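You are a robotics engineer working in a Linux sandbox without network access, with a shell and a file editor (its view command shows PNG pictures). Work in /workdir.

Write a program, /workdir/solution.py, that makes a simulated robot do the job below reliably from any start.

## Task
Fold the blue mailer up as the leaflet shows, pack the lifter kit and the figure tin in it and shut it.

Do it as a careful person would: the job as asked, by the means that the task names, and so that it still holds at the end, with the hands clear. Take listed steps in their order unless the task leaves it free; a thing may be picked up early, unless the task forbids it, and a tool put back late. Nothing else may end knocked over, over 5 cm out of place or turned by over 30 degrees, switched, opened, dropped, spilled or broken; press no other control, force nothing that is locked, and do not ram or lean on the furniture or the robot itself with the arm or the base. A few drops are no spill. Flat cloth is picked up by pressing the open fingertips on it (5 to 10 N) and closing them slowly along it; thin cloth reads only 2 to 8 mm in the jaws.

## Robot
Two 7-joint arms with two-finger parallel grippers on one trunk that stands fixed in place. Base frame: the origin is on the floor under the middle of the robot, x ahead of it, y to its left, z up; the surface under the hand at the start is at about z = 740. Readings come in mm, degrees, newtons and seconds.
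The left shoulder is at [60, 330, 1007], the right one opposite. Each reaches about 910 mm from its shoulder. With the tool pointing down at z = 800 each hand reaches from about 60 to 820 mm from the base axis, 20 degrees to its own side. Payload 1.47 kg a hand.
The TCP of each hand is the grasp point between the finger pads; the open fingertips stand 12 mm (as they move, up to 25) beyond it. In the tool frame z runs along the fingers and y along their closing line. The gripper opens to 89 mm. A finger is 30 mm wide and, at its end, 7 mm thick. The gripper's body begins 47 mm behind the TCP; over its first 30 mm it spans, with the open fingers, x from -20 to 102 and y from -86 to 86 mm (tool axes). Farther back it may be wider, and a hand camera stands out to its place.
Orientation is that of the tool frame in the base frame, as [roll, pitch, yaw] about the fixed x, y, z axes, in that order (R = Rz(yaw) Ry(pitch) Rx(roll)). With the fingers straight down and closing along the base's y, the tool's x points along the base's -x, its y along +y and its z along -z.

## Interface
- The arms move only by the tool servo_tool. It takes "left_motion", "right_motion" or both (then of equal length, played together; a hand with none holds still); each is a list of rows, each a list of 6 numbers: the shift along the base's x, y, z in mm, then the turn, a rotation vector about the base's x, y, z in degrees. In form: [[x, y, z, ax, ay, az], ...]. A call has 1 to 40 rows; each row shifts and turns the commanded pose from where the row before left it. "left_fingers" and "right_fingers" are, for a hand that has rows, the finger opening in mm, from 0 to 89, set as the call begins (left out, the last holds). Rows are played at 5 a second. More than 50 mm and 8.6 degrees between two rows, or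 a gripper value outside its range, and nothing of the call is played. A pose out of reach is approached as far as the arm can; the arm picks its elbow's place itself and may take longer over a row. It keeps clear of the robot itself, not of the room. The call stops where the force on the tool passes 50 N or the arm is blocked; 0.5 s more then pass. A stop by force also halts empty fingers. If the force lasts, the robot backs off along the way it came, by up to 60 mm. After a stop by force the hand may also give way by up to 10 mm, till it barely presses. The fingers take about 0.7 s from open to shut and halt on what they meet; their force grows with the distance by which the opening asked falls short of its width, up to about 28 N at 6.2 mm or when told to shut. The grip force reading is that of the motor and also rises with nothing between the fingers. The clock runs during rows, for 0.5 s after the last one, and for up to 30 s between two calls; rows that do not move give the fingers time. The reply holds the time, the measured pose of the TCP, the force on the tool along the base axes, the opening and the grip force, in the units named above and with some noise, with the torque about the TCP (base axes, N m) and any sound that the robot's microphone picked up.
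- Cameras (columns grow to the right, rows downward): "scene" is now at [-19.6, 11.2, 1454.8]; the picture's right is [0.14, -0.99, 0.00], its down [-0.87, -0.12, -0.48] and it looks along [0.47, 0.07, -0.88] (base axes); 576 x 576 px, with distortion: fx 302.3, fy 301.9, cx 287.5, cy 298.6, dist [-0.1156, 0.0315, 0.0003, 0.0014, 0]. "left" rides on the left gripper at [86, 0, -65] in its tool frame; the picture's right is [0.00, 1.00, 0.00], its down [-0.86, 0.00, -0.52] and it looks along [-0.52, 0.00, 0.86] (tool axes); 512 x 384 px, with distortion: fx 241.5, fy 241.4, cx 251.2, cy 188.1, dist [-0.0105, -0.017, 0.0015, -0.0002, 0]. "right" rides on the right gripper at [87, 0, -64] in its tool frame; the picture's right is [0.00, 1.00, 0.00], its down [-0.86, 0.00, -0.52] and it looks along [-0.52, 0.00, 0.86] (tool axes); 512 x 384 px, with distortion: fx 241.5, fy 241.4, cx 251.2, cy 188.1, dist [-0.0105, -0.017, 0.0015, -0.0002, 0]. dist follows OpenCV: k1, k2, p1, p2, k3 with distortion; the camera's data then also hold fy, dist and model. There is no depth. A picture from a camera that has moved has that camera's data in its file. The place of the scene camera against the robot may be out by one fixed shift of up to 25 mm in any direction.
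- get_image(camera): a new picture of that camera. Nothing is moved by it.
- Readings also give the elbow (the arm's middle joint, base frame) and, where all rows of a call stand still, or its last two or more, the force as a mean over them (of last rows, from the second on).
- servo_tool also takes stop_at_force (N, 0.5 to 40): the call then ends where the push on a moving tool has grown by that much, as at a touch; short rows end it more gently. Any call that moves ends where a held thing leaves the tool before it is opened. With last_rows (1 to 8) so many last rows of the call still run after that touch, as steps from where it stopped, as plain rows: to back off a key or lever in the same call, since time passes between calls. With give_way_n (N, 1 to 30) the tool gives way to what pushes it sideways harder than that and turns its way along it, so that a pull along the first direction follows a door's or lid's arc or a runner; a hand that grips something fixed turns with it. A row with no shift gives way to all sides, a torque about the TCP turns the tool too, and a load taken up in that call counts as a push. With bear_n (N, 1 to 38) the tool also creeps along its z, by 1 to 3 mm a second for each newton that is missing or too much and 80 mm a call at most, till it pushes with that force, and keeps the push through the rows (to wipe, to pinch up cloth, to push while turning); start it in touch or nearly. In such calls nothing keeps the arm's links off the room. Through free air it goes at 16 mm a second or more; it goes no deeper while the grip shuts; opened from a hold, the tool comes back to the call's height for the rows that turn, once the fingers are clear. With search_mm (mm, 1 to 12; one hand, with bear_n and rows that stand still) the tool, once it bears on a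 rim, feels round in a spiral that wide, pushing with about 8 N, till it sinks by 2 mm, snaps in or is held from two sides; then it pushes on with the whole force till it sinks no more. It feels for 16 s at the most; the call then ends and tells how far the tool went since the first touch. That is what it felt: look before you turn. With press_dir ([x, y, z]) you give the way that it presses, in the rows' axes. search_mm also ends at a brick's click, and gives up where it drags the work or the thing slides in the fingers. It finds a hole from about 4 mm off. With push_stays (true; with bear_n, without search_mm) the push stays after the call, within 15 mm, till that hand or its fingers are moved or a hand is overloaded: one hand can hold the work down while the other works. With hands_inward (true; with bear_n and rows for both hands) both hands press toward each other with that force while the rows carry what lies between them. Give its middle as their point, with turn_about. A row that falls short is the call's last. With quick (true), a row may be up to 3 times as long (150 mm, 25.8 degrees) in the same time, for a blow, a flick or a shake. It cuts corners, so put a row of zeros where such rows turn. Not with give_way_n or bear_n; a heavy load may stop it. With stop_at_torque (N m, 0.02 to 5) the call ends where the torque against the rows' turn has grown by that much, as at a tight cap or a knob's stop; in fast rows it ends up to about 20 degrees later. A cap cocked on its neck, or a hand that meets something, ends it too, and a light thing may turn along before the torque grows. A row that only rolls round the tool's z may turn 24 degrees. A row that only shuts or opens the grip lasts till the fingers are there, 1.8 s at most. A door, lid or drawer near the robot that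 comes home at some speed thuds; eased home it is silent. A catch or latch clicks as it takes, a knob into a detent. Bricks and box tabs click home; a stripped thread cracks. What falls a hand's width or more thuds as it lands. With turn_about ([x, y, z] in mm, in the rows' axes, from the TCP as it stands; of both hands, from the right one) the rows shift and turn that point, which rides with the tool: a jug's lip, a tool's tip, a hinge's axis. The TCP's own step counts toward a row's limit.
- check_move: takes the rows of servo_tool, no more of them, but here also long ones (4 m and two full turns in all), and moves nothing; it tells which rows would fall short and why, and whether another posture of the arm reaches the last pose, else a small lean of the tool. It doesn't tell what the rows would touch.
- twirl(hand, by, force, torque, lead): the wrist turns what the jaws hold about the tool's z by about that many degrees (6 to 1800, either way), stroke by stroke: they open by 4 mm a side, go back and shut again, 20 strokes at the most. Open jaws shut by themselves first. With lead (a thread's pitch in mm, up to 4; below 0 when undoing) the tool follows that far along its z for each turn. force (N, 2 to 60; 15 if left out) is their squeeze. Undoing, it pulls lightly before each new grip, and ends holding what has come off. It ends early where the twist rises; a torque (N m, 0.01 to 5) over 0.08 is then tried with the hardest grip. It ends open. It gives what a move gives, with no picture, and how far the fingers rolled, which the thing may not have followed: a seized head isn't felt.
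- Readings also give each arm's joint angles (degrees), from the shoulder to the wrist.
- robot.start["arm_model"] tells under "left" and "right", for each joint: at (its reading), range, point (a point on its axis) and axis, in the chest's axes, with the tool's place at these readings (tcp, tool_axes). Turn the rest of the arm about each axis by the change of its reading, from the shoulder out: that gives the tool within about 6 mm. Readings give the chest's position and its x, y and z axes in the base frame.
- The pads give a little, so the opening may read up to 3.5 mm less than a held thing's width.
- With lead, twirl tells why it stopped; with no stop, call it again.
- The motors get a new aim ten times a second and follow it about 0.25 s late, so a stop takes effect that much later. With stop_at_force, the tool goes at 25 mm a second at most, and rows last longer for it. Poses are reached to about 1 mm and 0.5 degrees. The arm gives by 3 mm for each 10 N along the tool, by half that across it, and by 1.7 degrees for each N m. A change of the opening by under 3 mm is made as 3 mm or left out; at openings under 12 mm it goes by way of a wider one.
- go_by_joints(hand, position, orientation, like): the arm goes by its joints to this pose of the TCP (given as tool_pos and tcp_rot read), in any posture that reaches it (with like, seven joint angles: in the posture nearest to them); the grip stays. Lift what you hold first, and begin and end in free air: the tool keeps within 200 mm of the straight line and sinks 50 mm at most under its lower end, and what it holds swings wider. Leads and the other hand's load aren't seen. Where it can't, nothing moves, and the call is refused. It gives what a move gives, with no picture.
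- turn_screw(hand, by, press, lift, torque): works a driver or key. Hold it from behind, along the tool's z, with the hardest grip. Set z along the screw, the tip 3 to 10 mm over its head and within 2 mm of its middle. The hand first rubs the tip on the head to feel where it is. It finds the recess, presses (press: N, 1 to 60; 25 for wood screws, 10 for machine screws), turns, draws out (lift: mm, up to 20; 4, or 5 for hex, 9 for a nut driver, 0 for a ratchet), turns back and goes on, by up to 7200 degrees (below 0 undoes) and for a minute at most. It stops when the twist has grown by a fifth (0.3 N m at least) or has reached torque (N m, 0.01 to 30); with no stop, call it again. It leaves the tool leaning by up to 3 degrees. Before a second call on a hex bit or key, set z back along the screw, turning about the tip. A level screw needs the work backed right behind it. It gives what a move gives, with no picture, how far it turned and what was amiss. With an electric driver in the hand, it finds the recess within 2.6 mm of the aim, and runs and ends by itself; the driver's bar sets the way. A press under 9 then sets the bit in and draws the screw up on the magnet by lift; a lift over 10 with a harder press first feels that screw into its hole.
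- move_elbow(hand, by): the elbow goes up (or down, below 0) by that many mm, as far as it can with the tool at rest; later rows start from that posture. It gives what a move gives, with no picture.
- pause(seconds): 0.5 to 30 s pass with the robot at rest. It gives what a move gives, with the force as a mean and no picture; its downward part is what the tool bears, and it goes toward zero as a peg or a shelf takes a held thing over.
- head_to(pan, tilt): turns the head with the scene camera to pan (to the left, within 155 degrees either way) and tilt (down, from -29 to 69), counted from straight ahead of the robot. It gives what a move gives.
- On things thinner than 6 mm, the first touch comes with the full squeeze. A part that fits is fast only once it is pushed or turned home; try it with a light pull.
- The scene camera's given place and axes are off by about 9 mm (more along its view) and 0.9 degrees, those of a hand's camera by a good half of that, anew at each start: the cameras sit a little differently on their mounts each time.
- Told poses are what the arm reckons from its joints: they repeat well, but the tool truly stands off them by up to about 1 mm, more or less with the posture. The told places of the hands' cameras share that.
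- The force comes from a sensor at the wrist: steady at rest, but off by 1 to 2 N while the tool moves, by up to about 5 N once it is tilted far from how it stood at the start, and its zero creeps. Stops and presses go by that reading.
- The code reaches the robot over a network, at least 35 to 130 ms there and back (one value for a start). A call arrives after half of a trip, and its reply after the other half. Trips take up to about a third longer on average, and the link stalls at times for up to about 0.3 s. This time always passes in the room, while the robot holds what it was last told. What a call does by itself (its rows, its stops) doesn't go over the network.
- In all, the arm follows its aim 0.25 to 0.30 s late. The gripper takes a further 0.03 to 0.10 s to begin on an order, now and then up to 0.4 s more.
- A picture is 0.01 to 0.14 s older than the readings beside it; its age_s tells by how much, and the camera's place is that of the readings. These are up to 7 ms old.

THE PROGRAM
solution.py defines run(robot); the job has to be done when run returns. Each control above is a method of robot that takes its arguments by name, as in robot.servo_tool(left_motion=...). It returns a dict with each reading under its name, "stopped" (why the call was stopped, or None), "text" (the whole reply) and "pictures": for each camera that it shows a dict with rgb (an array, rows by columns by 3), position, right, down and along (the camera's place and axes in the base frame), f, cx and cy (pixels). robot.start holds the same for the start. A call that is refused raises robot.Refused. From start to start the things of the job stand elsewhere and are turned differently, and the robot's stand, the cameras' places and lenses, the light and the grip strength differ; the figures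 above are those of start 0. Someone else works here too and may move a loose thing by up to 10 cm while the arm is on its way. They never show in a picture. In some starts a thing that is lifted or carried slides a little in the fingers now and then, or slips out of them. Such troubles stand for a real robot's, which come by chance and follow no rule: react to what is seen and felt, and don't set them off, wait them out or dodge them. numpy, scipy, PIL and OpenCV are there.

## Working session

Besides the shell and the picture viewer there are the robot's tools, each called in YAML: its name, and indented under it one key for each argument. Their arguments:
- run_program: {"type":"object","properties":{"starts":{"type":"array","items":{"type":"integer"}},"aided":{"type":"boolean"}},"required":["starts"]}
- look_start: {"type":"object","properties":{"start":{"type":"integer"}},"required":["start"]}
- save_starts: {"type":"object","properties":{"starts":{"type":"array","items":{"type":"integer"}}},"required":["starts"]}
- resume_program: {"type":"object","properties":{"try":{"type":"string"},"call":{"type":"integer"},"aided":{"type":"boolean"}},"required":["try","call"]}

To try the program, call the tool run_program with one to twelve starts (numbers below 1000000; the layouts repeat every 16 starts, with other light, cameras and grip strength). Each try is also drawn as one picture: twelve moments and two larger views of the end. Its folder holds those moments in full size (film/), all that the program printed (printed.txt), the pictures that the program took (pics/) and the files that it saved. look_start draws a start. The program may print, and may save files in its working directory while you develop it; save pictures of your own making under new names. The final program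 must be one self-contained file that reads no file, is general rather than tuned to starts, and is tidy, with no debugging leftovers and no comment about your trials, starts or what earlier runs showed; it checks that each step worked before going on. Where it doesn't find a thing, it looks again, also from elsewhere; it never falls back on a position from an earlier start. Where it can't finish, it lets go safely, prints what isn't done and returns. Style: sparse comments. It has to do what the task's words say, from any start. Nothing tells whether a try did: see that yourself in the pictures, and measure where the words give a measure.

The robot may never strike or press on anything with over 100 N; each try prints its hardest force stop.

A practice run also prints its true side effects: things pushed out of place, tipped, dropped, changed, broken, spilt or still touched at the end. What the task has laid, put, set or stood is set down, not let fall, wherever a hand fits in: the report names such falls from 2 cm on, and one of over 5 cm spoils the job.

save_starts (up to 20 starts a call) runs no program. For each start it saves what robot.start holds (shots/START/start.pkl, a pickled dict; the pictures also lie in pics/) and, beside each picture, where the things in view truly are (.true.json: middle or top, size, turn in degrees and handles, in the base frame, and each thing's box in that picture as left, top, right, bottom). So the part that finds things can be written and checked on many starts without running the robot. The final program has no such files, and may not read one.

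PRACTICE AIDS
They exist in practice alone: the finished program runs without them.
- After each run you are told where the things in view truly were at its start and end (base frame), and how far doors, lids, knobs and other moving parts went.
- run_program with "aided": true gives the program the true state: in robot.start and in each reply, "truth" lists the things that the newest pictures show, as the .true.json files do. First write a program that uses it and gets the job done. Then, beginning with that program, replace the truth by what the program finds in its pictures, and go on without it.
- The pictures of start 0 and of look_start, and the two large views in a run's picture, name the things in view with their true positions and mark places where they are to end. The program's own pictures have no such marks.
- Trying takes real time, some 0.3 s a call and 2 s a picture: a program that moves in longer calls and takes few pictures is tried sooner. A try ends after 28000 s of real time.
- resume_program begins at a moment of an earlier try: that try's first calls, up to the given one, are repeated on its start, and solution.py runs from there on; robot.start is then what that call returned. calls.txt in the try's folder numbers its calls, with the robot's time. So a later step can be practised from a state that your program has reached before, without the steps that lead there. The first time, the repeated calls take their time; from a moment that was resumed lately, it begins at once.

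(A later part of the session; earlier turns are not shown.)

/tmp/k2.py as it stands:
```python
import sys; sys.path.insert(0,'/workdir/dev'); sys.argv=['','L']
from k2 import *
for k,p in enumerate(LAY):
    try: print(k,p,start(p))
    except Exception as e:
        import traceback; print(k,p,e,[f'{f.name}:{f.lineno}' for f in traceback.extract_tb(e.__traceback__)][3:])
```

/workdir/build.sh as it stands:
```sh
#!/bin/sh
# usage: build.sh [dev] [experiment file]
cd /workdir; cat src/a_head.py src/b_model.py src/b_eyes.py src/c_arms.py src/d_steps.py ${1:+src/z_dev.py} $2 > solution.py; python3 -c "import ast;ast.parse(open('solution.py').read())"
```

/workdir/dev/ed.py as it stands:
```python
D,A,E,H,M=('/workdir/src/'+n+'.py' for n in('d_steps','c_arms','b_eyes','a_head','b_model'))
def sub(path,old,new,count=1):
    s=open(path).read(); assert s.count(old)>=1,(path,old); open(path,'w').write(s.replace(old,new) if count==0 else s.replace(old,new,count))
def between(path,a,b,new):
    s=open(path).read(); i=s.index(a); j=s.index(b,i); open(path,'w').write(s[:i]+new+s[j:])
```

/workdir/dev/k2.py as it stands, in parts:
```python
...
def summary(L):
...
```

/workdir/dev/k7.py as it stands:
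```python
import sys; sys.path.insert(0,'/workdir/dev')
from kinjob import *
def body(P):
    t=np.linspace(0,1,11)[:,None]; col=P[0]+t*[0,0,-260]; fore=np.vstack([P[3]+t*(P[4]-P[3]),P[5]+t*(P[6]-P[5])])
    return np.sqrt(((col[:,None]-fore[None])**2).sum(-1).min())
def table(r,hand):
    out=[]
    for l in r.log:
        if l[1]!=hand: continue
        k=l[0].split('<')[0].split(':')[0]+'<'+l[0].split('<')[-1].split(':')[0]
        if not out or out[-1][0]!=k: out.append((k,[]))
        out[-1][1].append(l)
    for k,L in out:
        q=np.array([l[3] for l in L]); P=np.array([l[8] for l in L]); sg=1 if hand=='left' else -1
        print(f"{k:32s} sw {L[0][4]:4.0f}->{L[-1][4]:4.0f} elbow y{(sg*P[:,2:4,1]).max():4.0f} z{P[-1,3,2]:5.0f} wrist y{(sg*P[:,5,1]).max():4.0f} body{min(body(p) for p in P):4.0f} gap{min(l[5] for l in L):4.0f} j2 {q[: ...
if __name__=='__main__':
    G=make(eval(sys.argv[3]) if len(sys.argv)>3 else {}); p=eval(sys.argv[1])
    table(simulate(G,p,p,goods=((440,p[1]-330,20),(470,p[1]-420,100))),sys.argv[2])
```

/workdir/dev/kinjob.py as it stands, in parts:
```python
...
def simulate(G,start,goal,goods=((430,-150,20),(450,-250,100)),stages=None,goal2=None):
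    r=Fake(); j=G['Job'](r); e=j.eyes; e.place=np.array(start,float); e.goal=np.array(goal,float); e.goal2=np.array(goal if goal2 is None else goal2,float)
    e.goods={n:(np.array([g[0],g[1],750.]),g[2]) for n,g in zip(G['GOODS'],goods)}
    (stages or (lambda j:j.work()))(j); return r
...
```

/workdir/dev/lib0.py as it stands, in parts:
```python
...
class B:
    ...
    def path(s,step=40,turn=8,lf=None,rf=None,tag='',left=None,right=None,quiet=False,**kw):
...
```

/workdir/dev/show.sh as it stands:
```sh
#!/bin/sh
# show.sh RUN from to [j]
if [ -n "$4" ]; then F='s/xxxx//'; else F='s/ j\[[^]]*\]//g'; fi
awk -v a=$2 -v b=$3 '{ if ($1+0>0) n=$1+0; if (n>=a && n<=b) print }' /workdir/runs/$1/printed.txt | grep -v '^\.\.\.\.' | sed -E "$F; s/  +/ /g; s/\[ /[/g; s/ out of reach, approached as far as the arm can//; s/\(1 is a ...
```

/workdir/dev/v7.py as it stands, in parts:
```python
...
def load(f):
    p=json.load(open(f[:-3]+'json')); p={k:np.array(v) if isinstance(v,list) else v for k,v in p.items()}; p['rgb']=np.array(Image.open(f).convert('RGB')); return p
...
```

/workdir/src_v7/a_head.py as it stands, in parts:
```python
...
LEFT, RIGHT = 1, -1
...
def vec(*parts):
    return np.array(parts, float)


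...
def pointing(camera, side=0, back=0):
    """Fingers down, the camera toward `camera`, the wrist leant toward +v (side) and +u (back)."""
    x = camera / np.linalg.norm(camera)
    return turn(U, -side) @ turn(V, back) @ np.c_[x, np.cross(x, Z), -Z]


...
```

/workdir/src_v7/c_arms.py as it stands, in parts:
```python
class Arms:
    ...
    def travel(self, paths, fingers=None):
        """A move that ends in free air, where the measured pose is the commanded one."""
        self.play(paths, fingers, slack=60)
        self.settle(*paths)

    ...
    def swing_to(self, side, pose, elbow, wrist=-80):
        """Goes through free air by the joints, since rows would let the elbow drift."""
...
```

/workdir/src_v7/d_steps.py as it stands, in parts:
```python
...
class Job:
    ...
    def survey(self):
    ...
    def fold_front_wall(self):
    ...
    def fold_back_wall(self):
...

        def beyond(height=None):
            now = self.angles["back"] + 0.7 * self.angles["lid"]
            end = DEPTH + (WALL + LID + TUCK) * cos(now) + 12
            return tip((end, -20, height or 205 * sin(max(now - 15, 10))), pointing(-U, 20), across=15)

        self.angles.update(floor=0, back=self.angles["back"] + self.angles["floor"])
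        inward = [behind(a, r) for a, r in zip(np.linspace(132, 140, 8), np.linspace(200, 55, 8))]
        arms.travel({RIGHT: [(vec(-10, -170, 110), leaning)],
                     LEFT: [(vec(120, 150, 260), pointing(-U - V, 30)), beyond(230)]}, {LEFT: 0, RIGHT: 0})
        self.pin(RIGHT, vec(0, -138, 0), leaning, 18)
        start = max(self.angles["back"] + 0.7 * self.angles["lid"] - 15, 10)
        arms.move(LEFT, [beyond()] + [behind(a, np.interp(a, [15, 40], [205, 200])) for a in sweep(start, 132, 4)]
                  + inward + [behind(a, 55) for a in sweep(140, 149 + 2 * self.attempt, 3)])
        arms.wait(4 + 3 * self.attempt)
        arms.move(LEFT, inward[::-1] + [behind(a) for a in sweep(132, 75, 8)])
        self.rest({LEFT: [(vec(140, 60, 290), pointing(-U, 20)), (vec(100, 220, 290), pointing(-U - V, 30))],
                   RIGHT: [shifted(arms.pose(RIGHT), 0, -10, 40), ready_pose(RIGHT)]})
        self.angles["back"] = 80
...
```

```bash
cd /workdir; W=260 dev/show.sh 066_start289 105 145 j; echo; tail -25 runs/066_start302/printed.txt | sed -E 's/ j\[[^]]*\]//g; s/  +/ /g; s/np.float64//g; s/array//g' | cut -c1-230; grep -n -B2 -A3 Refused runs/066_start302/printed.txt | cut -c1-230
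```

```text
105 fold_front_wall:930 r[-2.3 -35.9 36. ] e[-0.6 0.8 6.1] F[-2.3 -2.6 13.3] w4.0 j[-4 69 55 89 -1 73 -40] 
107 fold_front_wall:933 r[-55.2 -37.3 61.1] e[-0.6 -0.6 0.3] F[0.6 -0. -0.3] w2.9 j[3 21 50 140 -24 10 -20] 
108 let_go:779<fold_front_wall:934 r[-54.5 -37.4 60.8] e[0.1 -0.8 -0. ] F[-0.1 0.4 -0.2] w40.0 j[4 21 50 140 -24 10 -20] 
109 rest:756<fold_front_wall:934 r[-58.8 -171.1 269.2] e[-0.8 -1.1 -0.8] F[0.4 0.3 -0.1] w40.0 j[-84 46 136 143 -26 56 -25] 
110 rest:758<fold_front_wall:934 go_by_joints right [-94 63 117 159 -12 28 -54] [86.8, -584.2, 1160.0] 
111 rest:759<fold_front_wall:934 r[-22.1 -199.5 260.3] e[0.1 0.1 0. ] F[0.1 0.4 -0.3] w88.9 j[-94 63 117 159 -12 28 -54] 
114 LOOK fold_front_wall:936 [359. 124.6 2.4] err [0. 0.6 0.4] q [668 43] floor*=-1/nan front*=85/nan back*=37/nan earLf=-2/-9 earRf=-3/-9 1s
115 fold_back_wall:954 l[250.6 -11.8 252.5] e[-0.1 -0.1 -0.4] F[-0.7 -0.2 0.5] w0.0 j[-153 -18 164 93 26 66 -175] r[-9.3 -170. 110.4] e[0.7 0. 0.4] F[0. 0.3 -0.1] w0.0 j[-68 57 84 153 -55 21 -121] 
116 feel_for:762<fold_back_wall:956 r[-0.1 -154.4 29.3] e[-0.1 -0.7 -0.4] F[-0.3 0.5 -0.3] w0.0 j[-45 52 59 147 -67 2 -115] 
117 feel_for:763<fold_back_wall:956 r[-0.1 -153.1 24.7] e[-0. 1.3 11.4] F[0.3 0.2 0.2] w0.0 j[-44 52 57 146 -67 1 -114] touch
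118 pin:767<fold_back_wall:956 r[-0. -153.2 23.9] e[0.1 -0.1 -0.8] F[-0.7 -1.7 13.5] w0.0 j[-43 52 57 146 -68 0 -114] 
121 LOOK confirm:746<fold_back_wall:956 [360.4 123.2 2.6] err [1.4 -1.8 0.6] q [358 73 359 67 362 68] back*=39/39 earRf=-3/-9 6s
122 fold_back_wall:958 l[248.1 -13.1 181.5] e[222.2 0.2 131.9] F[-0.3 0.2 0.4] w0.0 j[-161 -21 175 100 25 56 -176] !!left hand: row 3 (row 3: joint 3, 7 at its end ; short by 37.0 mm and 1.0 degrees)
123 fold_back_wall:958 l[244.7 -13.4 177.6] e[218.8 -0.1 128. ] F[-0.3 -0.2 0.6] w0.0 j[-160 -20 174 102 25 55 -176] 
Trouble: a pose is out of the arm's reach
124 let_go:779<retreat:794 r[-1.6 -152.6 18.4] e[0.1 -1.1 -5.5] F[0.3 -0.6 4.3] w21.1 j[-42 52 56 146 -68 1 -114] 
125 rest:756<retreat:794 r[-2.5 -170.1 263.8] e[-0.4 -0.1 -6.2] F[0.4 0.4 -0.2] w20.0 j[-76 64 114 144 -38 46 -119] 
126 rest:758<retreat:794 go_by_joints right [-96 63 118 160 -9 29 -57] [78.0, -583.0, 1162.0] 
127 rest:759<retreat:794 r[-24.3 -198.9 259.8] e[0.1 -0. 0.1] F[0.1 0.6 -0.1] w88.9 j[-96 63 118 160 -9 29 -57] 
128 let_go:779<retreat:794 l[245. -13.6 177.4] e[0.3 -0.2 -0.2] F[-0.3 -0.1 0.6] w20.0 j[-160 -20 174 102 25 55 -176] 
129 rest:756<retreat:794 l[212. 35.9 247.5] e[162. -134.1 -22.5] F[-0.2 0.1 0.4] w20.0 j[-165 -8 175 106 22 63 -175] !!left hand: row 4 (row 4: joint 3, 7 at its end ; short by 31.0 mm and 0.0 degrees)
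130 rest:758<retreat:794 go_by_joints left [-145 46 120 145 16 76 -106] [-70.1, 476.9, 1231.1] 
131 rest:759<retreat:794 l[-6.4 200.2 260.3] e[0.2 0.1 0. ] F[-0.7 -0.2 0.6] w88.9 j[-145 46 120 145 16 76 -106] 
134 LOOK take_stock:798 [358.6 123.4 2.4] err [0.6 0.4 0.4] q [706 76] front*=85/nan back*=37/nan earLf*=-10/-9 topL*=5/0 innL*=4/0 earRf*=-10/-9 4s
135 rest:756<take_stock:801 l[-5.1 199.9 260.2] e[0. 0. -0.1] F[-0.6 -0.2 0.6] w88.9 j[-145 46 120 145 16 76 -106] r[-21.9 -199.6 259.9] e[-0. -0.3 0.1] F[-0.1 0.4 -0.1] w88.9 j[-97 63 118 160 -9 30 -57] 
136 rest:758<take_stock:801 go_by_joints left [-145 46 120 145 16 76 -106] [-71.1, 476.9, 1229.8] 
137 rest:758<take_stock:801 go_by_joints right [-96 64 117 160 -11 30 -56] [78.9, -585.0, 1159.1] 
138 rest:759<take_stock:801 l[-5.4 200.9 260.6] e[0. 0. 0.] F[-0.6 -0.3 0.6] w88.9 j[-145 46 120 145 16 76 -106] r[-21.9 -199.6 259.9] e[-0. -0. 0.] F[-0.2 0.2 -0.2] w88.9 j[-96 64 117 160 -11 30 -56] 
141 LOOK gather:806<take_stock:801 [358.7 123.4 2.4] err [0.7 0.4 0.4] q [705 73] 0s
142 fold_back_wall:954 l[249.1 -12.3 251.7] e[-0.5 -0.6 -1.2] F[-0.5 0.1 0.6] w0.0 j[-38 32 66 94 -12 63 -151] r[-10.4 -169.6 110. ] e[-0.4 0.4 0. ] F[-0.1 0.2 -0.2] w0.0 j[-68 56 84 154 -56 19 -121] 
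143 feel_for:762<fold_back_wall:956 r[0.8 -153.7 28.9] e[0.8 -0.1 -0.8] F[-0.2 0.3 -0.1] w0.0 j[-46 52 60 147 -66 3 -116] 
144 feel_for:763<fold_back_wall:956 r[0.2 -153.5 25. ] e[-0.6 0.2 12.1] F[-0.2 0.4 1.3] w0.0 j[-44 52 58 146 -67 2 -115] touch
145 pin:767<fold_back_wall:956 r[0.1 -153.5 24. ] e[-0.1 0. -1. ] F[-1.6 -2.9 11. ] w0.0 j[-44 52 58 146 -67 2 -115] 

375 rest:756<shut:1233 r[ 47.2 -25.5 239.5] e[ 1.1 -0.2 0.6] F[ 0.2 -0.6 -0.5] w0.0 
376 rest:758<shut:1233 go_by_joints right [-85 59 110 150 -12 28 -58] [130.0, -568.0, 1171.9] 
377 rest:759<shut:1233 r[ -27.5 -199.6 260.5] e[-0.3 -0.1 0.3] F[ 0.1 -1.1 -0.4] w88.9 
380 LOOK bring_lid_over:1205<shut:1233 [412.7 140.4 1.7] err [-2.3 -0.6 -0.3] q [513 3] lid*=34/33 tuck*=72/72 1s
381 tuck_in:1212<shut:1234 r[-23.7 -14.7 150.1] e[-0.1 0.3 -0.2] F[-0.9 -0.8 -0.2] w79.6 
382 tuck_in:1213<shut:1234 r[-27.7 -15.2 131.6] e[ 0.7 -0.2 -0.2] F[-0.6 -1.3 1.1] w80.1 
383 tuck_in:1216<shut:1234 r[-16.8 -15.3 134.4] e[ 0.4 -0.3 0.3] F[-0.5 -0.8 0.2] w58.1 
384 tuck_in:1216<shut:1234 r[-17.2 -15.5 132.3] e[ 0.1 -0.5 0.6] F[-0.6 -0.8 0.5] w51.9 
385 tuck_in:1216<shut:1234 r[-15.8 -15.1 129.1] e[ 0.7 -0.1 -0.8] F[-1.9 -1.3 1.4] w46.4 
386 tuck_in:1216<shut:1234 r[-14.8 -15.2 128.5] e[ 0.3 -0.2 -0.3] F[-2.5 -0.8 1.8] w38.7 
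387 tuck_in:1217<shut:1234 r[-32.3 -15.8 102.3] e[ 0.7 -0.8 0.1] F[-2.1 -0. 1. ] w38.7 
388 tuck_in:1219<shut:1234 r[-34. -16.2 101. ] e[ 1.5 -1.2 -0.3] F[ 1.7 -1.3 1.5] w47.3 
389 tuck_in:1220<shut:1234 r[-36.2 -15.2 106.5] e[ 0.1 -0.2 -0.6] F[-0.1 -1.1 1. ] w60.5 
390 tuck_in:1221<shut:1234 r[-37.2 -15.1 89.5] e[ 1. -0.1 -0.2] F[-0.6 -0.8 3. ] w60.5 
391 tuck_in:1222<shut:1234 r[-37.9 -15.2 117. ] e[ 0.3 -0.2 -0.7] F[-0.4 -0.9 -0.4] w60.1 
392 tuck_in:1224<shut:1234 r[-37. -0.3 101.7] e[ 1. -0.3 0.6] F[-0.7 -1.2 1.3] w0.0 
393 tuck_in:1225<shut:1234 r[-37.2 0.1 85.9] e[-0.2 0.4 0.2] F[-0.6 -1.2 3.3] w0.0 
395 rest:756<shut:1235 r[ -30.7 -149.5 219.5] e[-0.7 0.5 -0.5] F[-0.2 -1.1 -0.6] w0.0 
396 rest:758<shut:1235 go_by_joints right [-85 59 110 151 -11 27 -58] [128.0, -565.9, 1174.9] 
397 rest:759<shut:1235 r[ -26.1 -198.8 260.5] e[ 0.7 -0. 0.3] F[-0. -1.4 -0.2] w88.9 
398 rest:756<shut:1236 l[ 1.8 198.9 167.2] e[-1. 0.1 -4.9] F[ 1.5 -0.7 -1.1] w10.3 
399 rest:758<shut:1236 go_by_joints left [-134 36 111 135 21 76 -112] [-13.2, 475.1, 1256.8] 
400 rest:759<shut:1236 l[-13.6 200.5 260. ] e[ 0.1 -0.2 0.2] F[ 1.4 -0.5 -1.1] w88.9 
403 LOOK shut:1238 [412.7 142.1 1.8] err [-2.3 0.1 -0.2] q [570 1] lid*=90/91 1s
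......................................................................................................................................................................................................................................
262-337 put_in:1162<pack:1175  r[ -1.4   0.7 102.4] e[-1.4  0.7 -0. ] F[-0.5 -0.9 -0.4] w56.8 j[ 15  42  49  95 -35  60 -17] 
263-338 rest:756<pack:1175  r[-31.3  -9.7 199.7] e[-1.3  0.3 -0.3] F[-0.4 -1.  -0.4] w56.8 j[  9  31  57  96 -28  69 -19] 
264:!!Refused go_by_joints it found no way there; nothing moved
265-339 rest:758<pack:1175  r[ -27.6 -198.3  260.5] e[-1.6  1.   0.5] F[ 0.3 -0.7 -0.5] w56.8 j[-85  58 110 151 -11  27 -58] 
266-340 rest:759<pack:1175  r[ -27.5 -198.2  260.3] e[ 0.1  0.1 -0.2] F[ 0.5 -1.2 -0.2] w88.9 j[-85  58 110 151 -11  27 -58] 
267-343 LOOK pack:1176 [414.2 142.8   1.7] err [-0.8  0.8 -0.3] q [630   9]   0s
```

```bash
cd /workdir; for d in runs/062* runs/066*; do echo $d; grep -E 'draw_blank:8(45|4[4-6])|slide:.* l\[' $d/printed.txt | grep -v go_by | sed -E 's/ j\[[^]]*\]//g; s/  +/ /g; s/<fold_front_wall:[0-9]+//; s/e\[[^]]*\]//g; s/w[0-9.]+//g' | cut -c1-150; done
```

```text
runs/062_start273
35 draw_blank:844 l[97.9 -5.6 26.1]  F[-1.3 0.5 5.5]  
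38 draw_blank:844 r[-39.7 -24.1 29.2]  F[ 0.4 -1.5 4.7]  
39 slide:830 l[99.7 76. 26.7]  F[ 1. -1.3 3.9]  r[-12.4 -7.9 29.2]  F[-2.2 -0.5 5.5]  
40 draw_blank:846 l[100.5 105. 116.7]  F[-0.2 -0.5 1.2]  r[ -9.6 -39.9 116.6]  F[ 0.4 -0.1 0.2]  
runs/062_start274
35 draw_blank:844 l[98.3 -5.3 26. ]  F[-1.1 0.4 5.6]  
38 draw_blank:844 r[-39.8 -24.1 29.2]  F[-0.3 -1.9 4.3]  
39 slide:830 l[167.4 81.4 26.5]  F[-0.7 -0.4 2.3]  r[43.7 16.1 29.5]  F[-2.7 -1.4 6.4]  
40 draw_blank:846 l[167.5 110.6 115.8]  F[ 0.1 -0.2 0.3]  r[ 44.1 -15. 116.9]  F[-0.1 -0.1 -0.3]  
runs/062_start276
35 draw_blank:844 l[97.5 -5.2 25.9]  F[-0.8 0.2 5. ]  
38 draw_blank:844 r[-40.6 -24.5 29.3]  F[-1.5 -1.5 6.4]  
39 slide:830 l[198.1 75.5 26.2]  F[-0.8 -0.4 2.7]  r[60.2 57.5 29.4]  F[-3.2 -1.6 7.4]  
40 draw_blank:846 l[198.5 105.6 115.7]  F[ 0.1 -0.3 0. ]  r[ 60. 27.4 116.9]  F[-0.5 0.4 0. ]  
runs/062_start277
35 draw_blank:844 l[98.5 -5.2 26.3]  F[-1.4 0. 4. ]  
38 draw_blank:844 r[-40.5 -24.1 29.1]  F[-0.5 0.3 2.7]  
39 slide:830 l[ 73. -24.4 26.7]  F[1.5 0.9 2.4]  r[-49.5 -92.6 29.1]  F[-0.3 2.3 4.5]  
40 draw_blank:846 l[ 72.9 4.5 116.7]  F[0.4 0. 0.1]  r[ -49.5 -123.6 117. ]  F[ 0.5 -0.1 -0.4]  
runs/062_start280
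35 draw_blank:844 l[97.4 -5.3 26.3]  F[-1. 0.1 3.1]  
38 draw_blank:844 r[-40.8 -24.6 29.2]  F[ 0.4 -1.6 5.2]  
39 slide:830 l[86.2 93.5 27.2]  F[ 1. -1.9 1.9]  r[-28.9 11.6 29. ]  F[-1.3 -2.1 6.6]  
40 draw_blank:846 l[ 86.4 123.3 116.8]  F[ 0.3 0. -0.9]  r[-27.5 -18.8 116. ]  F[-0.1 0.2 -0.1]  
runs/062_start282
35 draw_blank:844 l[98.5 -4.8 26.1]  F[-0.6 -0. 3.6]  
38 draw_blank:844 r[-40.9 -23.8 29.2]  F[-0.2 -0.2 2.9]  
39 slide:830 l[82. 43.6 26.6]  F[ 1.8 -1.4 2.1]  r[-19.5 -52.7 29.4]  F[-1.2 1.9 4.9]  
40 draw_blank:846 l[ 82. 73.5 116.2]  F[ 0.9 -0. -1. ]  r[-17.8 -84.9 116.6]  F[ 0.4 0.1 -0.6]  
runs/066_start289
37 draw_blank:845 l[135.3 26.3 30.2]  F[-3.1 0.5 7.2]  r[-39.5 -26.8 30.4]  F[ 0.5 -2.6 6.6]  
38 slide:834 l[117.4 121.6 30.4]  F[ 1.1 -1.8 6.6]  r[-11.3 -9.5 30.3]  F[-2.6 0.1 5.2]  
56 draw_blank:845 l[135. 26.9 30.2]  F[-2.9 0.9 7.4]  r[-40.3 -26.7 30.3]  F[-0.3 -2.2 6.5]  
57 slide:834 l[124.9 59.8 30.4]  F[ 1.8 -1.7 5.4]  r[-35. -31.5 30.5]  F[-1.3 2.7 4.6]  
runs/066_start290
37 draw_blank:845 l[134.8 26.9 29.7]  F[-2.5 0.7 7.8]  r[-40.2 -26.2 30.2]  F[ 0.2 -2.1 6.2]  
38 slide:834 l[180.6 124.5 29.6]  F[-2.1 -2.8 7.7]  r[29.4 21.1 30.2]  F[-1.9 -1. 6.7]  
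runs/066_start292
37 draw_blank:845 l[134.8 26.7 30. ]  F[-2.3 1.3 7. ]  r[-40.3 -25.7 30.1]  F[-1.8 -3. 8.8]  
38 slide:834 l[135.6 31.6 30.5]  F[ 0.1 -0. -0.6]  r[-40. -19.6 30.6]  F[0. 0.9 0.1]  !!stopped in row 3 (right hand): the force on the tool passed it
66 draw_blank:845 l[135. 26.9 29.9]  F[-2.2 1.5 7.4]  r[-40. -26.3 30.3]  F[-1.8 -3.1 8.5]  
67 slide:834 l[234.5 97.9 30. ]  F[-3.1 -2. 7. ]  r[58.8 49.6 30.4]  F[-3.4 -2.3 8.7]  
runs/066_start293
37 draw_blank:845 l[135. 25.9 30.4]  F[-2.8 0.2 5.5]  r[-40.9 -26.8 30.8]  F[-0.3 -2.1 4.6]  
38 slide:834 l[97.7 16.9 30.4]  F[1.1 1.1 6. ]  r[-48.5 -95.6 31. ]  F[-0.1 0.7 5.3]  
runs/066_start295
37 draw_blank:845 l[134.9 27.1 29.9]  F[-2.9 1.1 7.6]  r[-40.5 -25.9 30.2]  F[-0.5 -3.1 6.6]  
38 slide:834 l[178.2 4.2 30.3]  F[-0.7 1.7 6.7]  r[ 9.3 -70.1 30.1]  F[-3.7 0.4 8.8]  
runs/066_start298
37 draw_blank:845 l[135.1 25.8 30. ]  F[-3.2 0.4 7.2]  r[-39.9 -25.5 30.2]  F[ 0.9 -2.3 5.7]  
38 slide:834 l[94. 88.8 30.4]  F[ 2. -1.4 5.1]  r[-18.5 -55.2 30.5]  F[-0.7 1.6 4.6]  
56 draw_blank:845 l[135. 26.3 30.3]  F[-2.9 0.4 7. ]  r[-39.8 -26.5 30.4]  F[-0.1 -2.4 5.7]  
57 slide:834 l[121.4 53.8 30.4]  F[ 2.4 -0.7 4.9]  r[-31.9 -49.7 30.6]  F[-1. 2.2 4.3]  
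runs/066_start301
37 draw_blank:845 l[134.8 26.1 30.3]  F[-1.7 0.7 5.1]  r[-39.8 -25.9 30.1]  F[-1.7 -1.3 5.4]  
38 slide:834 l[ 74.3 -27.3 30.3]  F[2.2 1.4 5.8]  r[-107.6 -49.9 30.2]  F[1.7 1.3 5.3]  
runs/066_start302
37 draw_blank:845 l[134.2 26.4 29.9]  F[-2.1 1.2 7.1]  r[-40. -27.1 30. ]  F[-0.9 -3.5 7.1]  
38 slide:834 l[202. 12.9 30.1]  F[-2.8 1.4 7.3]  r[ 25.2 -38.5 30.1]  F[-3.2 -0.2 6.8]  
```

```bash
cd /workdir; for d in runs/062* runs/066*; do grep -E 'fold_back_wall:9[0-9]+ +l.* r\[' $d/printed.txt | head -1 | sed -E 's/  +/ /g; s/e\[[^]]*\]//g; s/F\[[^]]*\]//g; s/w[0-9.]+//g' | cut -c1-150; done; cat dev/mkexp.py; cat dev/k17.py; cat src/z_dev.py
```

```text
98 fold_back_wall:950 l[252.2 -11.7 253.5]    j[ -41 33 68 94 -13 64 -152] r[ -10.2 -171.2 111. ]    j[ -63 54 83 152 -55 17 -118] 
97 fold_back_wall:950 l[249.3 -12.7 252.5]    j[ -37 47 69 78 -25 74 -152] r[ -9.5 -169.6 110.2]    j[ -46 58 77 136 -55 20 -116] 
111 fold_back_wall:950 l[251.5 -11.3 252.8]    j[ -35 43 67 82 -22 70 -151] r[ -11. -170.6 109.9]    j[ -57 57 80 144 -55 20 -118] 
98 fold_back_wall:950 l[249.9 -13.1 252.4]    j[ -32 46 67 77 -25 72 -149] r[ -9.4 -169.9 109.8]    j[ -58 61 81 141 -55 25 -121] 
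97 fold_back_wall:950 l[251.2 -12.1 253.2]    j[ -31 41 65 83 -20 68 -147] r[ -9.8 -170.7 110.1]    j[ -68 62 84 148 -55 26 -124] 
98 fold_back_wall:950 l[250.9 -10.4 253.4]    j[ -46 27 69 100 -8 62 -156] r[ -10.8 -170.2 110.4]    j[ -61 50 83 154 -57 13 -114] 
115 fold_back_wall:954 l[250.6 -11.8 252.5]    j[-153 -18 164 93 26 66 -175] r[ -9.3 -170. 110.4]    j[ -68 57 84 153 -55 21 -121] 
96 fold_back_wall:954 l[250.7 -10.3 253.6]    j[ -39 45 68 80 -24 73 -153] r[ -10.5 -170. 110.2]    j[ -47 57 77 138 -56 19 -114] 
138 fold_back_wall:954 l[255.5 -11.7 252.4]    j[ -34 43 66 81 -22 70 -150] r[ -9.8 -170.5 110.5]    j[ -57 58 81 144 -56 22 -118] 
96 fold_back_wall:954 l[251.4 -11.4 251.5]    j[ -31 46 66 76 -25 72 -149] r[ -10.4 -169. 110.1]    j[ -58 60 81 141 -54 25 -122] 
95 fold_back_wall:954 l[250.7 -10.4 253.2]    j[ -38 32 65 94 -12 64 -152] r[ -9.3 -170.2 110. ]    j[ -67 56 84 153 -57 19 -119] 
114 fold_back_wall:954 l[251.3 -11.5 253. ]    j[ -51 47 85 96 -32 70 -142] r[ -10.1 -170.3 110.4]    j[ -57 50 82 151 -56 12 -112] 
96 fold_back_wall:954 l[250.2 -10.1 253. ]    j[ -31 48 67 74 -26 74 -150] r[ -10.3 -170.5 110.4]    j[ -55 61 80 138 -55 25 -121] 
96 fold_back_wall:954 l[251.3 -11.4 252.7]    j[ -31 45 66 78 -23 71 -149] r[ -10.3 -169.8 109.7]    j[ -60 60 82 143 -55 25 -122] 
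"""mkexp.py RUN CALL expfile: builds solution.py that restores the Job's state at that call and runs work() from expfile."""
import sys,pickle,base64,zlib,os,numpy as np
run,n,f=sys.argv[1],int(sys.argv[2]),sys.argv[3]; d=f'/workdir/runs/{run}/'
if os.path.exists(d+'snap.pkl'):
    S=pickle.load(open(d+'snap.pkl','rb')); st=dict(S[n]); st['maps']=S['maps']
else:
    L=[l for l in pickle.load(open(d+'looks.pkl','rb')) if l['n']<=n][-1]
    st=dict(state=L['after'],mounts=L['mounts'],tints=L['tints'],fixed=L['fixed'],goods={},holder=None,aim=None,maps=None)
if 'balances' not in st:
    sys.path.insert(0,'/workdir/dev'); from v7 import balances; st['balances']=balances(d)
blob=base64.b64encode(zlib.compress(pickle.dumps(st))).decode()
open('/tmp/exp.py','w').write(f'''
import base64,zlib
def restore(self):
    st=pickle.loads(zlib.decompress(base64.b64decode("{blob}"))); e=self.eyes
    e.keep(st['state']); e.mounts[:]=st['mounts']; e.balances[:]=st['balances']; e.fixed=st['fixed']; e.goods=st['goods']; self.holder=st['holder']
    if st['maps']: e.inland,e.room=(np.float32(m) for m in st['maps'])
    if st['aim']: self.arms.aim=st['aim']
    self.arms.origin,self.arms.axes=e.frame(); self.robot.n={n}
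def peek(self,cam='scene'):
    self.robot.get_image(camera=cam); T=self.robot.rec[-1]['truth']; m=T.get('blue mailer',{{}})
    print('   TRUE',m.get('centre'),m.get('yaw'),'tilt',m.get('tilt'),{{k:t['now'] for k,t in T.items() if abs(t.get('now',0))>2}})
'''+open(f).read()+'''
def _work(self):
    restore(self)
    try: work(self)
    except Failed as e: print('FAILED',e)
Job.work=_work
''')
os.system('/workdir/build.sh dev /tmp/exp.py')
import sys; sys.path.insert(0,'/workdir/dev'); ps=eval(sys.argv[1]); sys.argv=['','A']
from k2 import *
for p in ps:
    try:
        r=simulate(G,p,p,stages=stA); L=[l for l in r.log if 'survey' not in l[0] and 'park' not in l[0]]
        print(p,summary(L))
    except Exception as e:
        import traceback; print(p,e,[f'{f.name}:{f.lineno}' for f in traceback.extract_tb(e.__traceback__)][3:])


# ---- development shim ----
import sys, pickle, time
np.set_printoptions(precision=1, suppress=True, linewidth=200)
def truth_name(h):
    if isinstance(h,str): return {'front':'front wall','back':'back wall','lid':'lid','tuck':'tuck flap','floor':'blue mailer'}[h]
    s=HAND[h[1]]
    if h[0]=='ear': return f"{s} {'back' if h[2]>0 else 'front'} ear"
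    return s+' '+{'outer':'outer wall','top':'wall top','inner':'inner wall','wing':'lid wing'}[h[0]]
def short(h): return h if isinstance(h,str) else h[0][:3]+'LR'[h[1]<0]+('' if len(h)<3 else 'bf'[h[2]<0])
class Spy:
    def __init__(s,robot):
        s.r=robot; s.start=robot.start; s.Refused=robot.Refused; s.n=0; s.rec=[]; s.log=[]; s.job=None; s.T={}; s.stamp={}; s.looks=[]; s.snap={'maps':None}
    def where(s):
        f=sys._getframe(2); w=[]
        while f:
            if f.f_locals.get('self').__class__.__name__=='Job' and f.f_code.co_name not in('look','insist','work','track'): w.append(f'{f.f_code.co_name}:{f.f_lineno}')
            f=f.f_back
        return '<'.join(w[:1]+w[1:][-1:])
    def __getattr__(s,name):
        def call(**kw):
            try: o=getattr(s.r,name)(**kw)
            except s.Refused as e: print('!!Refused',name,str(e)[:200]); raise
            s.n+=1; w=s.where(); j=s.job; e=j.eyes
            s.snap[s.n]=dict(state=e.state(),mounts=e.mounts.copy(),balances=e.balances.copy(),fixed=set(e.fixed),goods=dict(e.goods),holder=j.holder,aim=None if o.get('stopped') or 'bear_n' in kw else dict(j.arms.aim))
            if e.room is not None: s.snap['maps']=s.snap['maps'] or [np.int16(np.clip(m,-100,100)) for m in(e.inland,e.room)]
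            if name=='get_image':
                T={t['name'].replace('blue mailer ',''):t for t in o.get('truth') or []}; s.T.update(T); s.stamp.update({k:s.n for k in T})
                s.rec.append(dict(n=s.n,cam=kw['camera'],where=w,truth=T,angles=dict(s.job.angles),place=np.array(s.job.eyes.place),reply={k:v for k,v in o.items() if k.startswith(('left_','right_'))}))
                if o.get('heard'): print(s.n,'heard',o['heard'])
            elif name in('go_by_joints','move_elbow'): print(s.n,w,name,kw['hand'],np.round(o[kw['hand']+'_joint angles']).astype(int),o[kw['hand']+'_elbow'],'!!'+o['stopped'] if o['stopped'] else '')
            elif name=='servo_tool':
                s.log.append(dict(n=s.n,where=w,kw=kw,o={k:v for k,v in o.items() if k not in('pictures','truth')}))
                a=s.job.arms; t=''
                for side,h in HAND.items():
                    if h+'_motion' in kw:
                        p=a.axes.T@(np.array(o[h+'_tool_pos'])-a.origin)
                        t+=f" {h[0]}{p} e{p-a.pose(side)[0]} F{a.axes.T@o[h+'_ft_force']} w{o[h+'_gripper_width']} j{np.round(o[h+'_joint angles']).astype(int)}"+(f" ELB{o['left_elbow'][1]:.0f}" if side==LEFT and o['left_elbow'][1]>565 else '')
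                x=[l for l in o['text'].split('\n') if 'out of reach' in l or 'heard' in l]
                st=o['stopped'] and ('touch' if 'stop_at_force' in kw and 'limit' not in o['stopped'] and 'left the' not in o['stopped'] else '!!'+o['stopped'][:110])
                print(s.n,w,t,st or '',*['!!'+l[:200] if 'reach' in l else l for l in x])
            return o
        return call
_refine=Eyes.refine
def refine(self,*a):
    r=_refine(self,*a); self.tried.append(r[1:]); return r
Eyes.refine=refine
_track=Eyes.track
def track(self,h):
    s=self.robot; before=self.state(); t0=time.process_time(); self.tried=[]; r=_track(self,h); self.quality=np.ravel(self.tried)
    new={k:t for k,t in s.T.items() if s.stamp[k]>s.n-3}; m=new.get('blue mailer')
    err=m and np.r_[self.place[:2]-m['centre'][:2],self.place[2]-m['yaw']-90]
    tr={k:new.get(truth_name(k),{}).get('now',np.nan) for k in self.angles}
    s.snap[s.n]['state']=self.state()
    s.looks.append(dict(n=s.n,before=before,after=self.state(),hinges=list(h),fixed=set(self.fixed),mounts=self.mounts.copy(),balances=self.balances.copy(),truth=new,ok=r))
    print(s.n,'LOOK' if r else '!!LOOK',s.where(),self.place,'err',err,'q',np.round(self.quality).astype(int),' '.join(f"{short(k)}{'*'*(k in h)}={a:.0f}/{tr[k]:.0f}" for k,a in self.angles.items() if (k in h and (len(h)<6 or abs(a)>4)) or abs(a-tr[k])>5),m and m['tilt'] and f"tilt={m['tilt']}" or '',f'{time.process_time()-t0:.0f}s')
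    return r
Eyes.track=track
_spot=Eyes.spot
def spot(self,name,view,foot=10):
    f=_spot(self,name,view,foot); t=self.robot.T.get(name)
    print(self.robot.n,'SPOT',name,view.camera,f and (f[0],round(f[1]%180)),'err',f and t and (f[0]-t['centre']+[0,0,t['size'][2]/2],round((f[1]-t['yaw']+90)%180-90,1)))
    return f
Eyes.spot=spot
_cal=Eyes.calibrate
def calibrate(self):
    r=_cal(self); print('CALIB',r,self.place,self.mounts.round(1).tolist(),self.balances.round(2).tolist(),[tuple(int(x) for x in self.support([v],self.state())) for v in self.survey]); return r
Eyes.calibrate=calibrate
_clear=Eyes.clear_place
def clear_place(self):
    r=_clear(self); print('PLACE',self.place,'->',r); return r
Eyes.clear_place=clear_place
_init=Job.__init__
def init(self,robot): robot.job=self; _init(self,robot)
Job.__init__=init
_run=run
def run(robot):
    s=Spy(robot)
    try: _run(s)
    finally:
        for k in('rec','log','looks','snap'): pickle.dump(getattr(s,k),open(k+'.pkl','wb'))
        print('.'*1480)
```

```bash
cd /workdir; python3 - <<'E'
import pickle,numpy as np
L=pickle.load(open('runs/066_start292/log.pkl','rb'))
for l in L:
    if l['n'] in (37,38,67):
        print(l['n'],{k:(np.round(v,1).tolist() if 'motion' in k else v) for k,v in l['kw'].items()}); print(l['o']['text']); print()
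E
cat dev/k2.py | head -60; ls runs/066_start292 | head -20
```

```text
37 {'left_motion': [[0.0, 0.0, -1.5, 0.0, 0.0, -0.0], [0.0, 0.0, -1.5, 0.0, 0.0, -0.0]], 'right_motion': [[0.0, -0.0, -1.5, -0.0, 0.0, -0.0], [0.0, -0.0, -1.5, -0.0, 0.0, -0.0]]}
time_s: 58.2
left_tool_pos: [437.8, 107.4, 770.0]
left_tcp_rot: [-179.9, -14.9, -87.1]
left_ft_force: [-2.4, 1.2, 7.0]
left_moment: [0.14, 0.06, 0.02]
left_gripper_width: 0.0
left_grip_force: 22.1
left_joint angles: [-41.9, 32.3, 62.3, 139.9, -38.2, 23.2, -36.9]
left_elbow: [222.9, 413.9, 1242.2]
right_tool_pos: [265.6, 46.1, 770.1]
right_tcp_rot: [179.9, -14.7, 92.9]
right_ft_force: [-1.6, -3.1, 8.8]
right_moment: [-0.13, 0.0, -0.01]
right_gripper_width: 0.0
right_grip_force: 21.5
right_joint angles: [2.8, 18.4, 50.4, 147.2, -23.8, 10.6, -19.5]
right_elbow: [182.0, -282.9, 1274.1]
left joints allow a turn about the tool's z of: [160.0, -260.0]
right joints allow a turn about the tool's z of: [240.0, -190.0]
chest position: [-0.1, -0.1, 1006.9]
chest axes: [[1.0, 0.0, 0.0003], [0.0, 1.0, 0.0001], [-0.0003, -0.0001, 1.0]]
head pan, tilt: [12.0, 60.0]

38 {'left_motion': [[-0.5, 10.0, 0.0, 0.0, 0.0, -0.0], [-0.5, 10.0, 0.0, 0.0, 0.0, -0.0], [9.7, 6.4, 0.0, 0.0, -0.0, -0.1], [9.7, 6.4, 0.0, 0.0, 0.0, -0.1], [9.7, 6.4, 0.0, -0.0, 0.0, -0.1], [9.7, 6.4, 0.0, -0.0, -0.0, -0.1], [9.7, 6.4, 0.0, 0.0, 0.0, -0.1], [9.7, 6.4, 0.0, -0.0, 0.0, -0.1], [9.7, 6.4, 0.0, -0.0, -0.0, -0.1], [9.7, 6.4, 0.0, 0.0, 0.0, -0.1], [9.7, 6.4, 0.0, 0.0, -0.0, -0.1], [9.7, 6.4, 0.0, -0.0, 0.0, -0.1]], 'right_motion': [[-0.5, 10.0, 0.0, -0.0, 0.0, 0.0], [-0.5, 10.0, 0.0, -0.0, 0.0, 0.0], [9.6, 6.7, 0.0, -0.0, 0.0, -0.1], [9.6, 6.7, 0.0, 0.0, -0.0, -0.1], [9.6, 6.7, 0.0, -0.0, -0.0, -0.1], [9.6, 6.7, 0.0, 0.0, 0.0, -0.1], [9.6, 6.7, 0.0, -0.0, 0.0, -0.1],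 [9.6, 6.7, 0.0, 0.0, -0.0, -0.1], [9.6, 6.7, 0.0, -0.0, 0.0, -0.1], [9.6, 6.7, 0.0, 0.0, 0.0, -0.1], [9.6, 6.7, 0.0, -0.0, -0.0, -0.1], [9.6, 6.7, 0.0, 0.0, 0.0, -0.1]]}
time_s: 59.3
left_tool_pos: [438.3, 112.3, 770.5]
left_tcp_rot: [-179.7, -15.2, -87.4]
left_ft_force: [0.1, 0.0, -0.6]
left_moment: [0.03, 0.02, -0.01]
left_gripper_width: 0.0
left_grip_force: 22.0
left_joint angles: [-43.2, 32.2, 62.8, 140.5, -38.1, 22.9, -37.9]
left_elbow: [219.8, 417.0, 1241.9]
right_tool_pos: [265.6, 52.2, 770.6]
right_tcp_rot: [180.0, -14.3, 93.0]
right_ft_force: [0.0, 0.9, 0.1]
right_moment: [-0.12, 0.0, 0.01]
right_gripper_width: 0.0
right_grip_force: 22.7
right_joint angles: [4.6, 18.9, 49.4, 145.9, -24.1, 11.6, -18.7]
right_elbow: [183.8, -280.0, 1273.3]
left joints allow a turn about the tool's z of: [160.0, -260.0]
right joints allow a turn about the tool's z of: [240.0, -190.0]
chest position: [0.1, 0.2, 1006.9]
chest axes: [[1.0, 0.0001, 0.0], [-0.0001, 1.0, -0.0002], [0.0, 0.0002, 1.0]]
head pan, tilt: [12.0, 60.0]
stops so far: 1, the hardest at 50 N
stopped in row 3 (right hand): the force on the tool passed its limit at 50 N (the readings are from after the stop); the commanded pose is now the measured one

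67 {'left_motion': [[-0.6, 10.0, 0.0, -0.0, 0.0, 0.0], [-0.6, 10.0, 0.0, -0.0, 0.0, 0.0], [9.7, 5.8, 0.0, 0.0, -0.0, -0.1], [9.7, 5.8, 0.0, 0.0, 0.0, -0.1], [9.7, 5.8, 0.0, -0.0, 0.0, -0.1], [9.7, 5.8, 0.0, -0.0, 0.0, -0.1], [9.7, 5.8, 0.0, -0.0, -0.0, -0.1], [9.7, 5.8, 0.0, 0.0, 0.0, -0.1], [9.7, 5.8, 0.0, -0.0, 0.0, -0.1], [9.7, 5.7, 0.0, -0.0, 0.0, -0.1], [9.7, 5.7, 0.0, 0.0, -0.0, -0.1], [9.7, 5.7, 0.0, -0.0, -0.0, -0.1]], 'right_motion': [[-0.6, 10.0, 0.0, -0.0, -0.0, 0.0], [-0.6, 10.0, 0.0, -0.0, -0.0, 0.0], [9.6, 6.2, 0.0, -0.0, -0.0, -0.1], [9.6, 6.2, 0.0, 0.0, -0.0, -0.1], [9.6, 6.2, 0.0, -0.0, 0.0, -0.1], [9.6, 6.2, 0.0, 0.0, -0.0, -0.1], [9.6, 6.2, 0.0, -0.0, -0.0, -0.1], [9.6, 6.2, 0.0, 0.0, 0.0, -0.1], [9.6, 6.2, 0.0, 0.0, -0.0, -0.1], [9.6, 6.2, 0.0, -0.0, 0.0, -0.1], [9.6, 6.2, 0.0, 0.0, -0.0, -0.1], [9.6, 6.2, 0.0, 0.0, 0.0, -0.1]]}
time_s: 95.8
left_tool_pos: [533.0, 191.0, 770.0]
left_tcp_rot: [-180.0, -15.1, -87.5]
left_ft_force: [-3.0, -2.2, 7.0]
left_moment: [0.05, 0.06, 0.0]
left_gripper_width: 0.0
left_grip_force: 22.3
left_joint angles: [-47.5, 41.8, 58.9, 125.0, -37.0, 34.2, -52.8]
left_elbow: [239.0, 458.0, 1207.1]
right_tool_pos: [360.5, 132.2, 770.4]
right_tcp_rot: [179.9, -14.9, 92.1]
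right_ft_force: [-3.3, -2.5, 8.7]
right_moment: [-0.14, 0.0, -0.05]
right_gripper_width: 0.0
right_grip_force: 22.1
right_joint angles: [14.9, 34.9, 39.4, 119.9, -28.4, 23.2, -19.9]
right_elbow: [246.1, -245.9, 1224.0]
left joints allow a turn about the tool's z of: [140.0, -280.0]
right joints allow a turn about the tool's z of: [250.0, -180.0]
chest position: [-0.1, -0.2, 1006.9]
chest axes: [[1.0, 0.0, 0.0003], [0.0, 1.0, 0.0002], [-0.0003, -0.0002, 1.0]]
head pan, tilt: [12.0, 60.0]
stops so far: 1, the hardest at 50 N

import sys; sys.path.insert(0,'/workdir/dev')
from k7 import *
from multiprocessing import Pool
G=make()
def stA(j): j.survey(); j.fold_front_wall(); j.fold_back_wall(); j.pinch(1,lambda:G['wall_grip'](1,30),55)
def summary(L):
    s=''
    S=[l for l in L if l[2]>3]
    if S: s+='S'+S[0][1][0]+S[0][0].split(':')[0][-4:]+' '
    g=min(l[5] for l in L)
    if g<168: s+=f'g{g:.0f} '
    b=min((body(l[8]),l[1][0]) for l in L[::2])
    if b[0]<168: s+=f'b{b[1]}{b[0]:.0f} '
    e=max(l[8][2:4,1].max() for l in L if l[1]=='left')
    if e>565: s+=f'e{e:.0f} '
    if max(l[6] for l in L)>32: s+='J '
    js={l[1][0]+str(i+1) for l in L for i in range(6) if min(l[3][i]-LO[i],HI[i]-l[3][i])<1}
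    return (s+''.join(sorted(js)))
def code(p):
    goods=((440,min(p[1]-330,-100),20),(470,min(p[1]-420,-180),100))
    if sys.argv[1]=='A':
        try: r=simulate(G,(390,130,0),p,stages=stA)
        except Exception: return 'FAIL'
        L=r.log; L=L[[i for i,l in enumerate(L) if 'slide_to' in l[0]][0]:]
    else:
        r=simulate(G,(390,130,0),(400,140,0),goods=goods,goal2=p); L=r.log; L=L[[i for i,l in enumerate(L) if 'slide_to' in l[0]][-1]:]
    return summary(L)[:22]
def start(p):
    r=simulate(G,p,(400,140,0),stages=lambda j:(j.survey(),j.fold_front_wall())); return summary(r.log)
LAY=[(329,153,27),(334,108,-28),(335,181,-16),(330,93,7),(303,73,3),(508,207,-19),(370,131,12),(316,176,-5),(369,71,-26),(391,98,-6),(357,179,-34),(442,231,3),(353,183,7),(523,218,16),(342,149,3),(332,109,-22)]
if __name__=='__main__':
    ys=[250,210,170,130,90]
    with Pool(2) as P:
        if sys.argv[1]=='L':
            for k,c in enumerate(P.map(start,LAY)): print(k,LAY[k],c)
        else:
          for yaw in (-5,0,5,10):
            print('yaw',yaw,'   y=',ys)
            for x in (455,430,405,380,355):
                print(x,'|'.join(f'{c:22s}' for c in P.map(code,[(x,y,yaw) for y in ys])))
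calls.txt
film
film.png
log.pkl
looks.pkl
pics
printed.txt
rec.pkl
snap.pkl
solution.py
```

```bash
cd /workdir; export OMP_NUM_THREADS=1; python3 - <<'E'
import sys; sys.path.insert(0,'dev')
from ed import *
sub(D,'''        arms.travel({RIGHT: [(vec(-10, -170, 110), leaning)],
                     LEFT: [(vec(120, 150, 260), pointing(-U - V, 30)), beyond(230)]}, {LEFT: 0, RIGHT: 0})
''','''        arms.swing_to(LEFT, (vec(120, 150, 260), pointing(-U - V, 30)), 35, -120)
        arms.travel({RIGHT: [(vec(-10, -170, 110), leaning)], LEFT: [beyond(230)]}, {LEFT: 0, RIGHT: 0})
''')
E
./build.sh dev; cat dev/k7.py | head -70; cat dev/k16.py
```

```text
import sys; sys.path.insert(0,'/workdir/dev')
from kinjob import *
def body(P):
    t=np.linspace(0,1,11)[:,None]; col=P[0]+t*[0,0,-260]; fore=np.vstack([P[3]+t*(P[4]-P[3]),P[5]+t*(P[6]-P[5])])
    return np.sqrt(((col[:,None]-fore[None])**2).sum(-1).min())
def table(r,hand):
    out=[]
    for l in r.log:
        if l[1]!=hand: continue
        k=l[0].split('<')[0].split(':')[0]+'<'+l[0].split('<')[-1].split(':')[0]
        if not out or out[-1][0]!=k: out.append((k,[]))
        out[-1][1].append(l)
    for k,L in out:
        q=np.array([l[3] for l in L]); P=np.array([l[8] for l in L]); sg=1 if hand=='left' else -1
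        print(f"{k:32s} sw {L[0][4]:4.0f}->{L[-1][4]:4.0f} elbow y{(sg*P[:,2:4,1]).max():4.0f} z{P[-1,3,2]:5.0f} wrist y{(sg*P[:,5,1]).max():4.0f} body{min(body(p) for p in P):4.0f} gap{min(l[5] for l in L):4.0f} j2 {q[:,1].max():4.0f} j7 {q[:,6].min():4.0f}",'SHORT'*int(max(l[2] for l in L)>3))
if __name__=='__main__':
    G=make(eval(sys.argv[3]) if len(sys.argv)>3 else {}); p=eval(sys.argv[1])
    table(simulate(G,p,p,goods=((440,p[1]-330,20),(470,p[1]-420,100))),sys.argv[2])
import sys; sys.path.insert(0,'/workdir/dev'); sys.argv=['','L']
from k2 import *
GOAL=[(370,210,0),(360,130,2),(420,210,4),(370,130,2),(390,140,2),(470,160,6),(370,170,0),(370,100,2),(390,120,2),(400,120,2),(350,170,2),(420,200,2),(370,210,2),(480,180,2),(410,140,2),(370,130,2)]
def one(k):
    try:
        r=simulate(G,LAY[k],GOAL[k],stages=lambda j:(j.survey(),j.raise_front_wall()))
        L=[l for l in r.log if 'survey' not in l[0] and 'park' not in l[0]]
        m=min(L,key=lambda l:l[5])
        return summary(L)+f' mingap {m[5]:.0f} {m[0]}'
    except Exception as e:
        import traceback; return str(e)+str([f'{f.name}:{f.lineno}' for f in traceback.extract_tb(e.__traceback__)][3:])
with Pool(2) as P:
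    for k,c in enumerate(P.map(one,range(16))): print(k,LAY[k],c)
```

```bash
cd /workdir; export OMP_NUM_THREADS=1; cat > dev/k18.py <<'E'
import sys; sys.path.insert(0,'/workdir/dev'); sys.argv=['','A']
from k2 import *
ps=[(359,123,2),(350,170,2),(360,200,2),(370,100,2),(410,140,2),(420,230,2),(470,160,2),(400,120,-2),(440,90,2),(480,200,4)]
def one(p):
    try:
        r=simulate(G,p,p,stages=lambda j:(j.survey(),j.fold_front_wall(),j.fold_back_wall()))
        L=[l for l in r.log if 'fold_back_wall' in l[0]]
        LL=[l for l in L if l[1]=='left']
        ends=[]
        for l in LL:
            if not ends or ends[-1][0]!=l[0]: ends.append([l[0],None])
            ends[-1][1]=np.round(l[3]).astype(int).tolist()
        return summary(L)+' '+str([e[1] for e in ends[:3]])
    except Exception as e:
        import traceback; return str(e)+str([f'{f.name}:{f.lineno}' for f in traceback.extract_tb(e.__traceback__)][3:])
with Pool(2) as P:
    for p,c in zip(ps,P.map(one,ps)): print(p,c)
E
time python3 dev/k18.py
```

```text
(359, 123, 2)  [[-107, 38, 112, 128, -6, 63, -123], [-44, 37, 76, 97, -20, 63, -145], [-54, 36, 74, 141, -18, 37, -146]]
(350, 170, 2)  [[-113, 38, 112, 127, -6, 67, -128], [-54, 35, 80, 102, -18, 64, -150], [-66, 34, 79, 145, -17, 39, -153]]
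(360, 200, 2)  [[-112, 37, 107, 123, -5, 69, -132], [-56, 37, 80, 100, -19, 66, -152], [-70, 36, 79, 144, -20, 42, -155]]
(370, 100, 2)  [[-102, 37, 110, 127, -6, 61, -120], [-38, 40, 74, 93, -23, 65, -142], [-47, 38, 71, 137, -20, 37, -143]]
(410, 140, 2)  [[-93, 35, 98, 117, -6, 64, -126], [-36, 46, 72, 83, -27, 70, -146], [-52, 44, 70, 131, -25, 44, -145]]
(420, 230, 2) a pose is out of the arm's reach['fold_front_wall:283', 'move:74', 'play:70']
(470, 160, 2)  [[-74, 36, 80, 102, -5, 68, -128], [-24, 54, 65, 61, -29, 79, -151], [-47, 49, 66, 119, -27, 51, -148]]
(400, 120, -2)  [[-88, 35, 97, 116, -5, 65, -126], [-32, 46, 72, 82, -27, 71, -146], [-48, 44, 70, 130, -25, 45, -145]]
(440, 90, 2)  [[-79, 34, 91, 112, -6, 62, -121], [-22, 51, 67, 69, -30, 74, -144], [-39, 48, 66, 121, -27, 46, -140]]
(480, 200, 4) a pose is out of the arm's reach['fold_front_wall:280', 'move:74', 'play:70']
real	0m3.285s
user	0m5.020s
sys	0m0.101s
```

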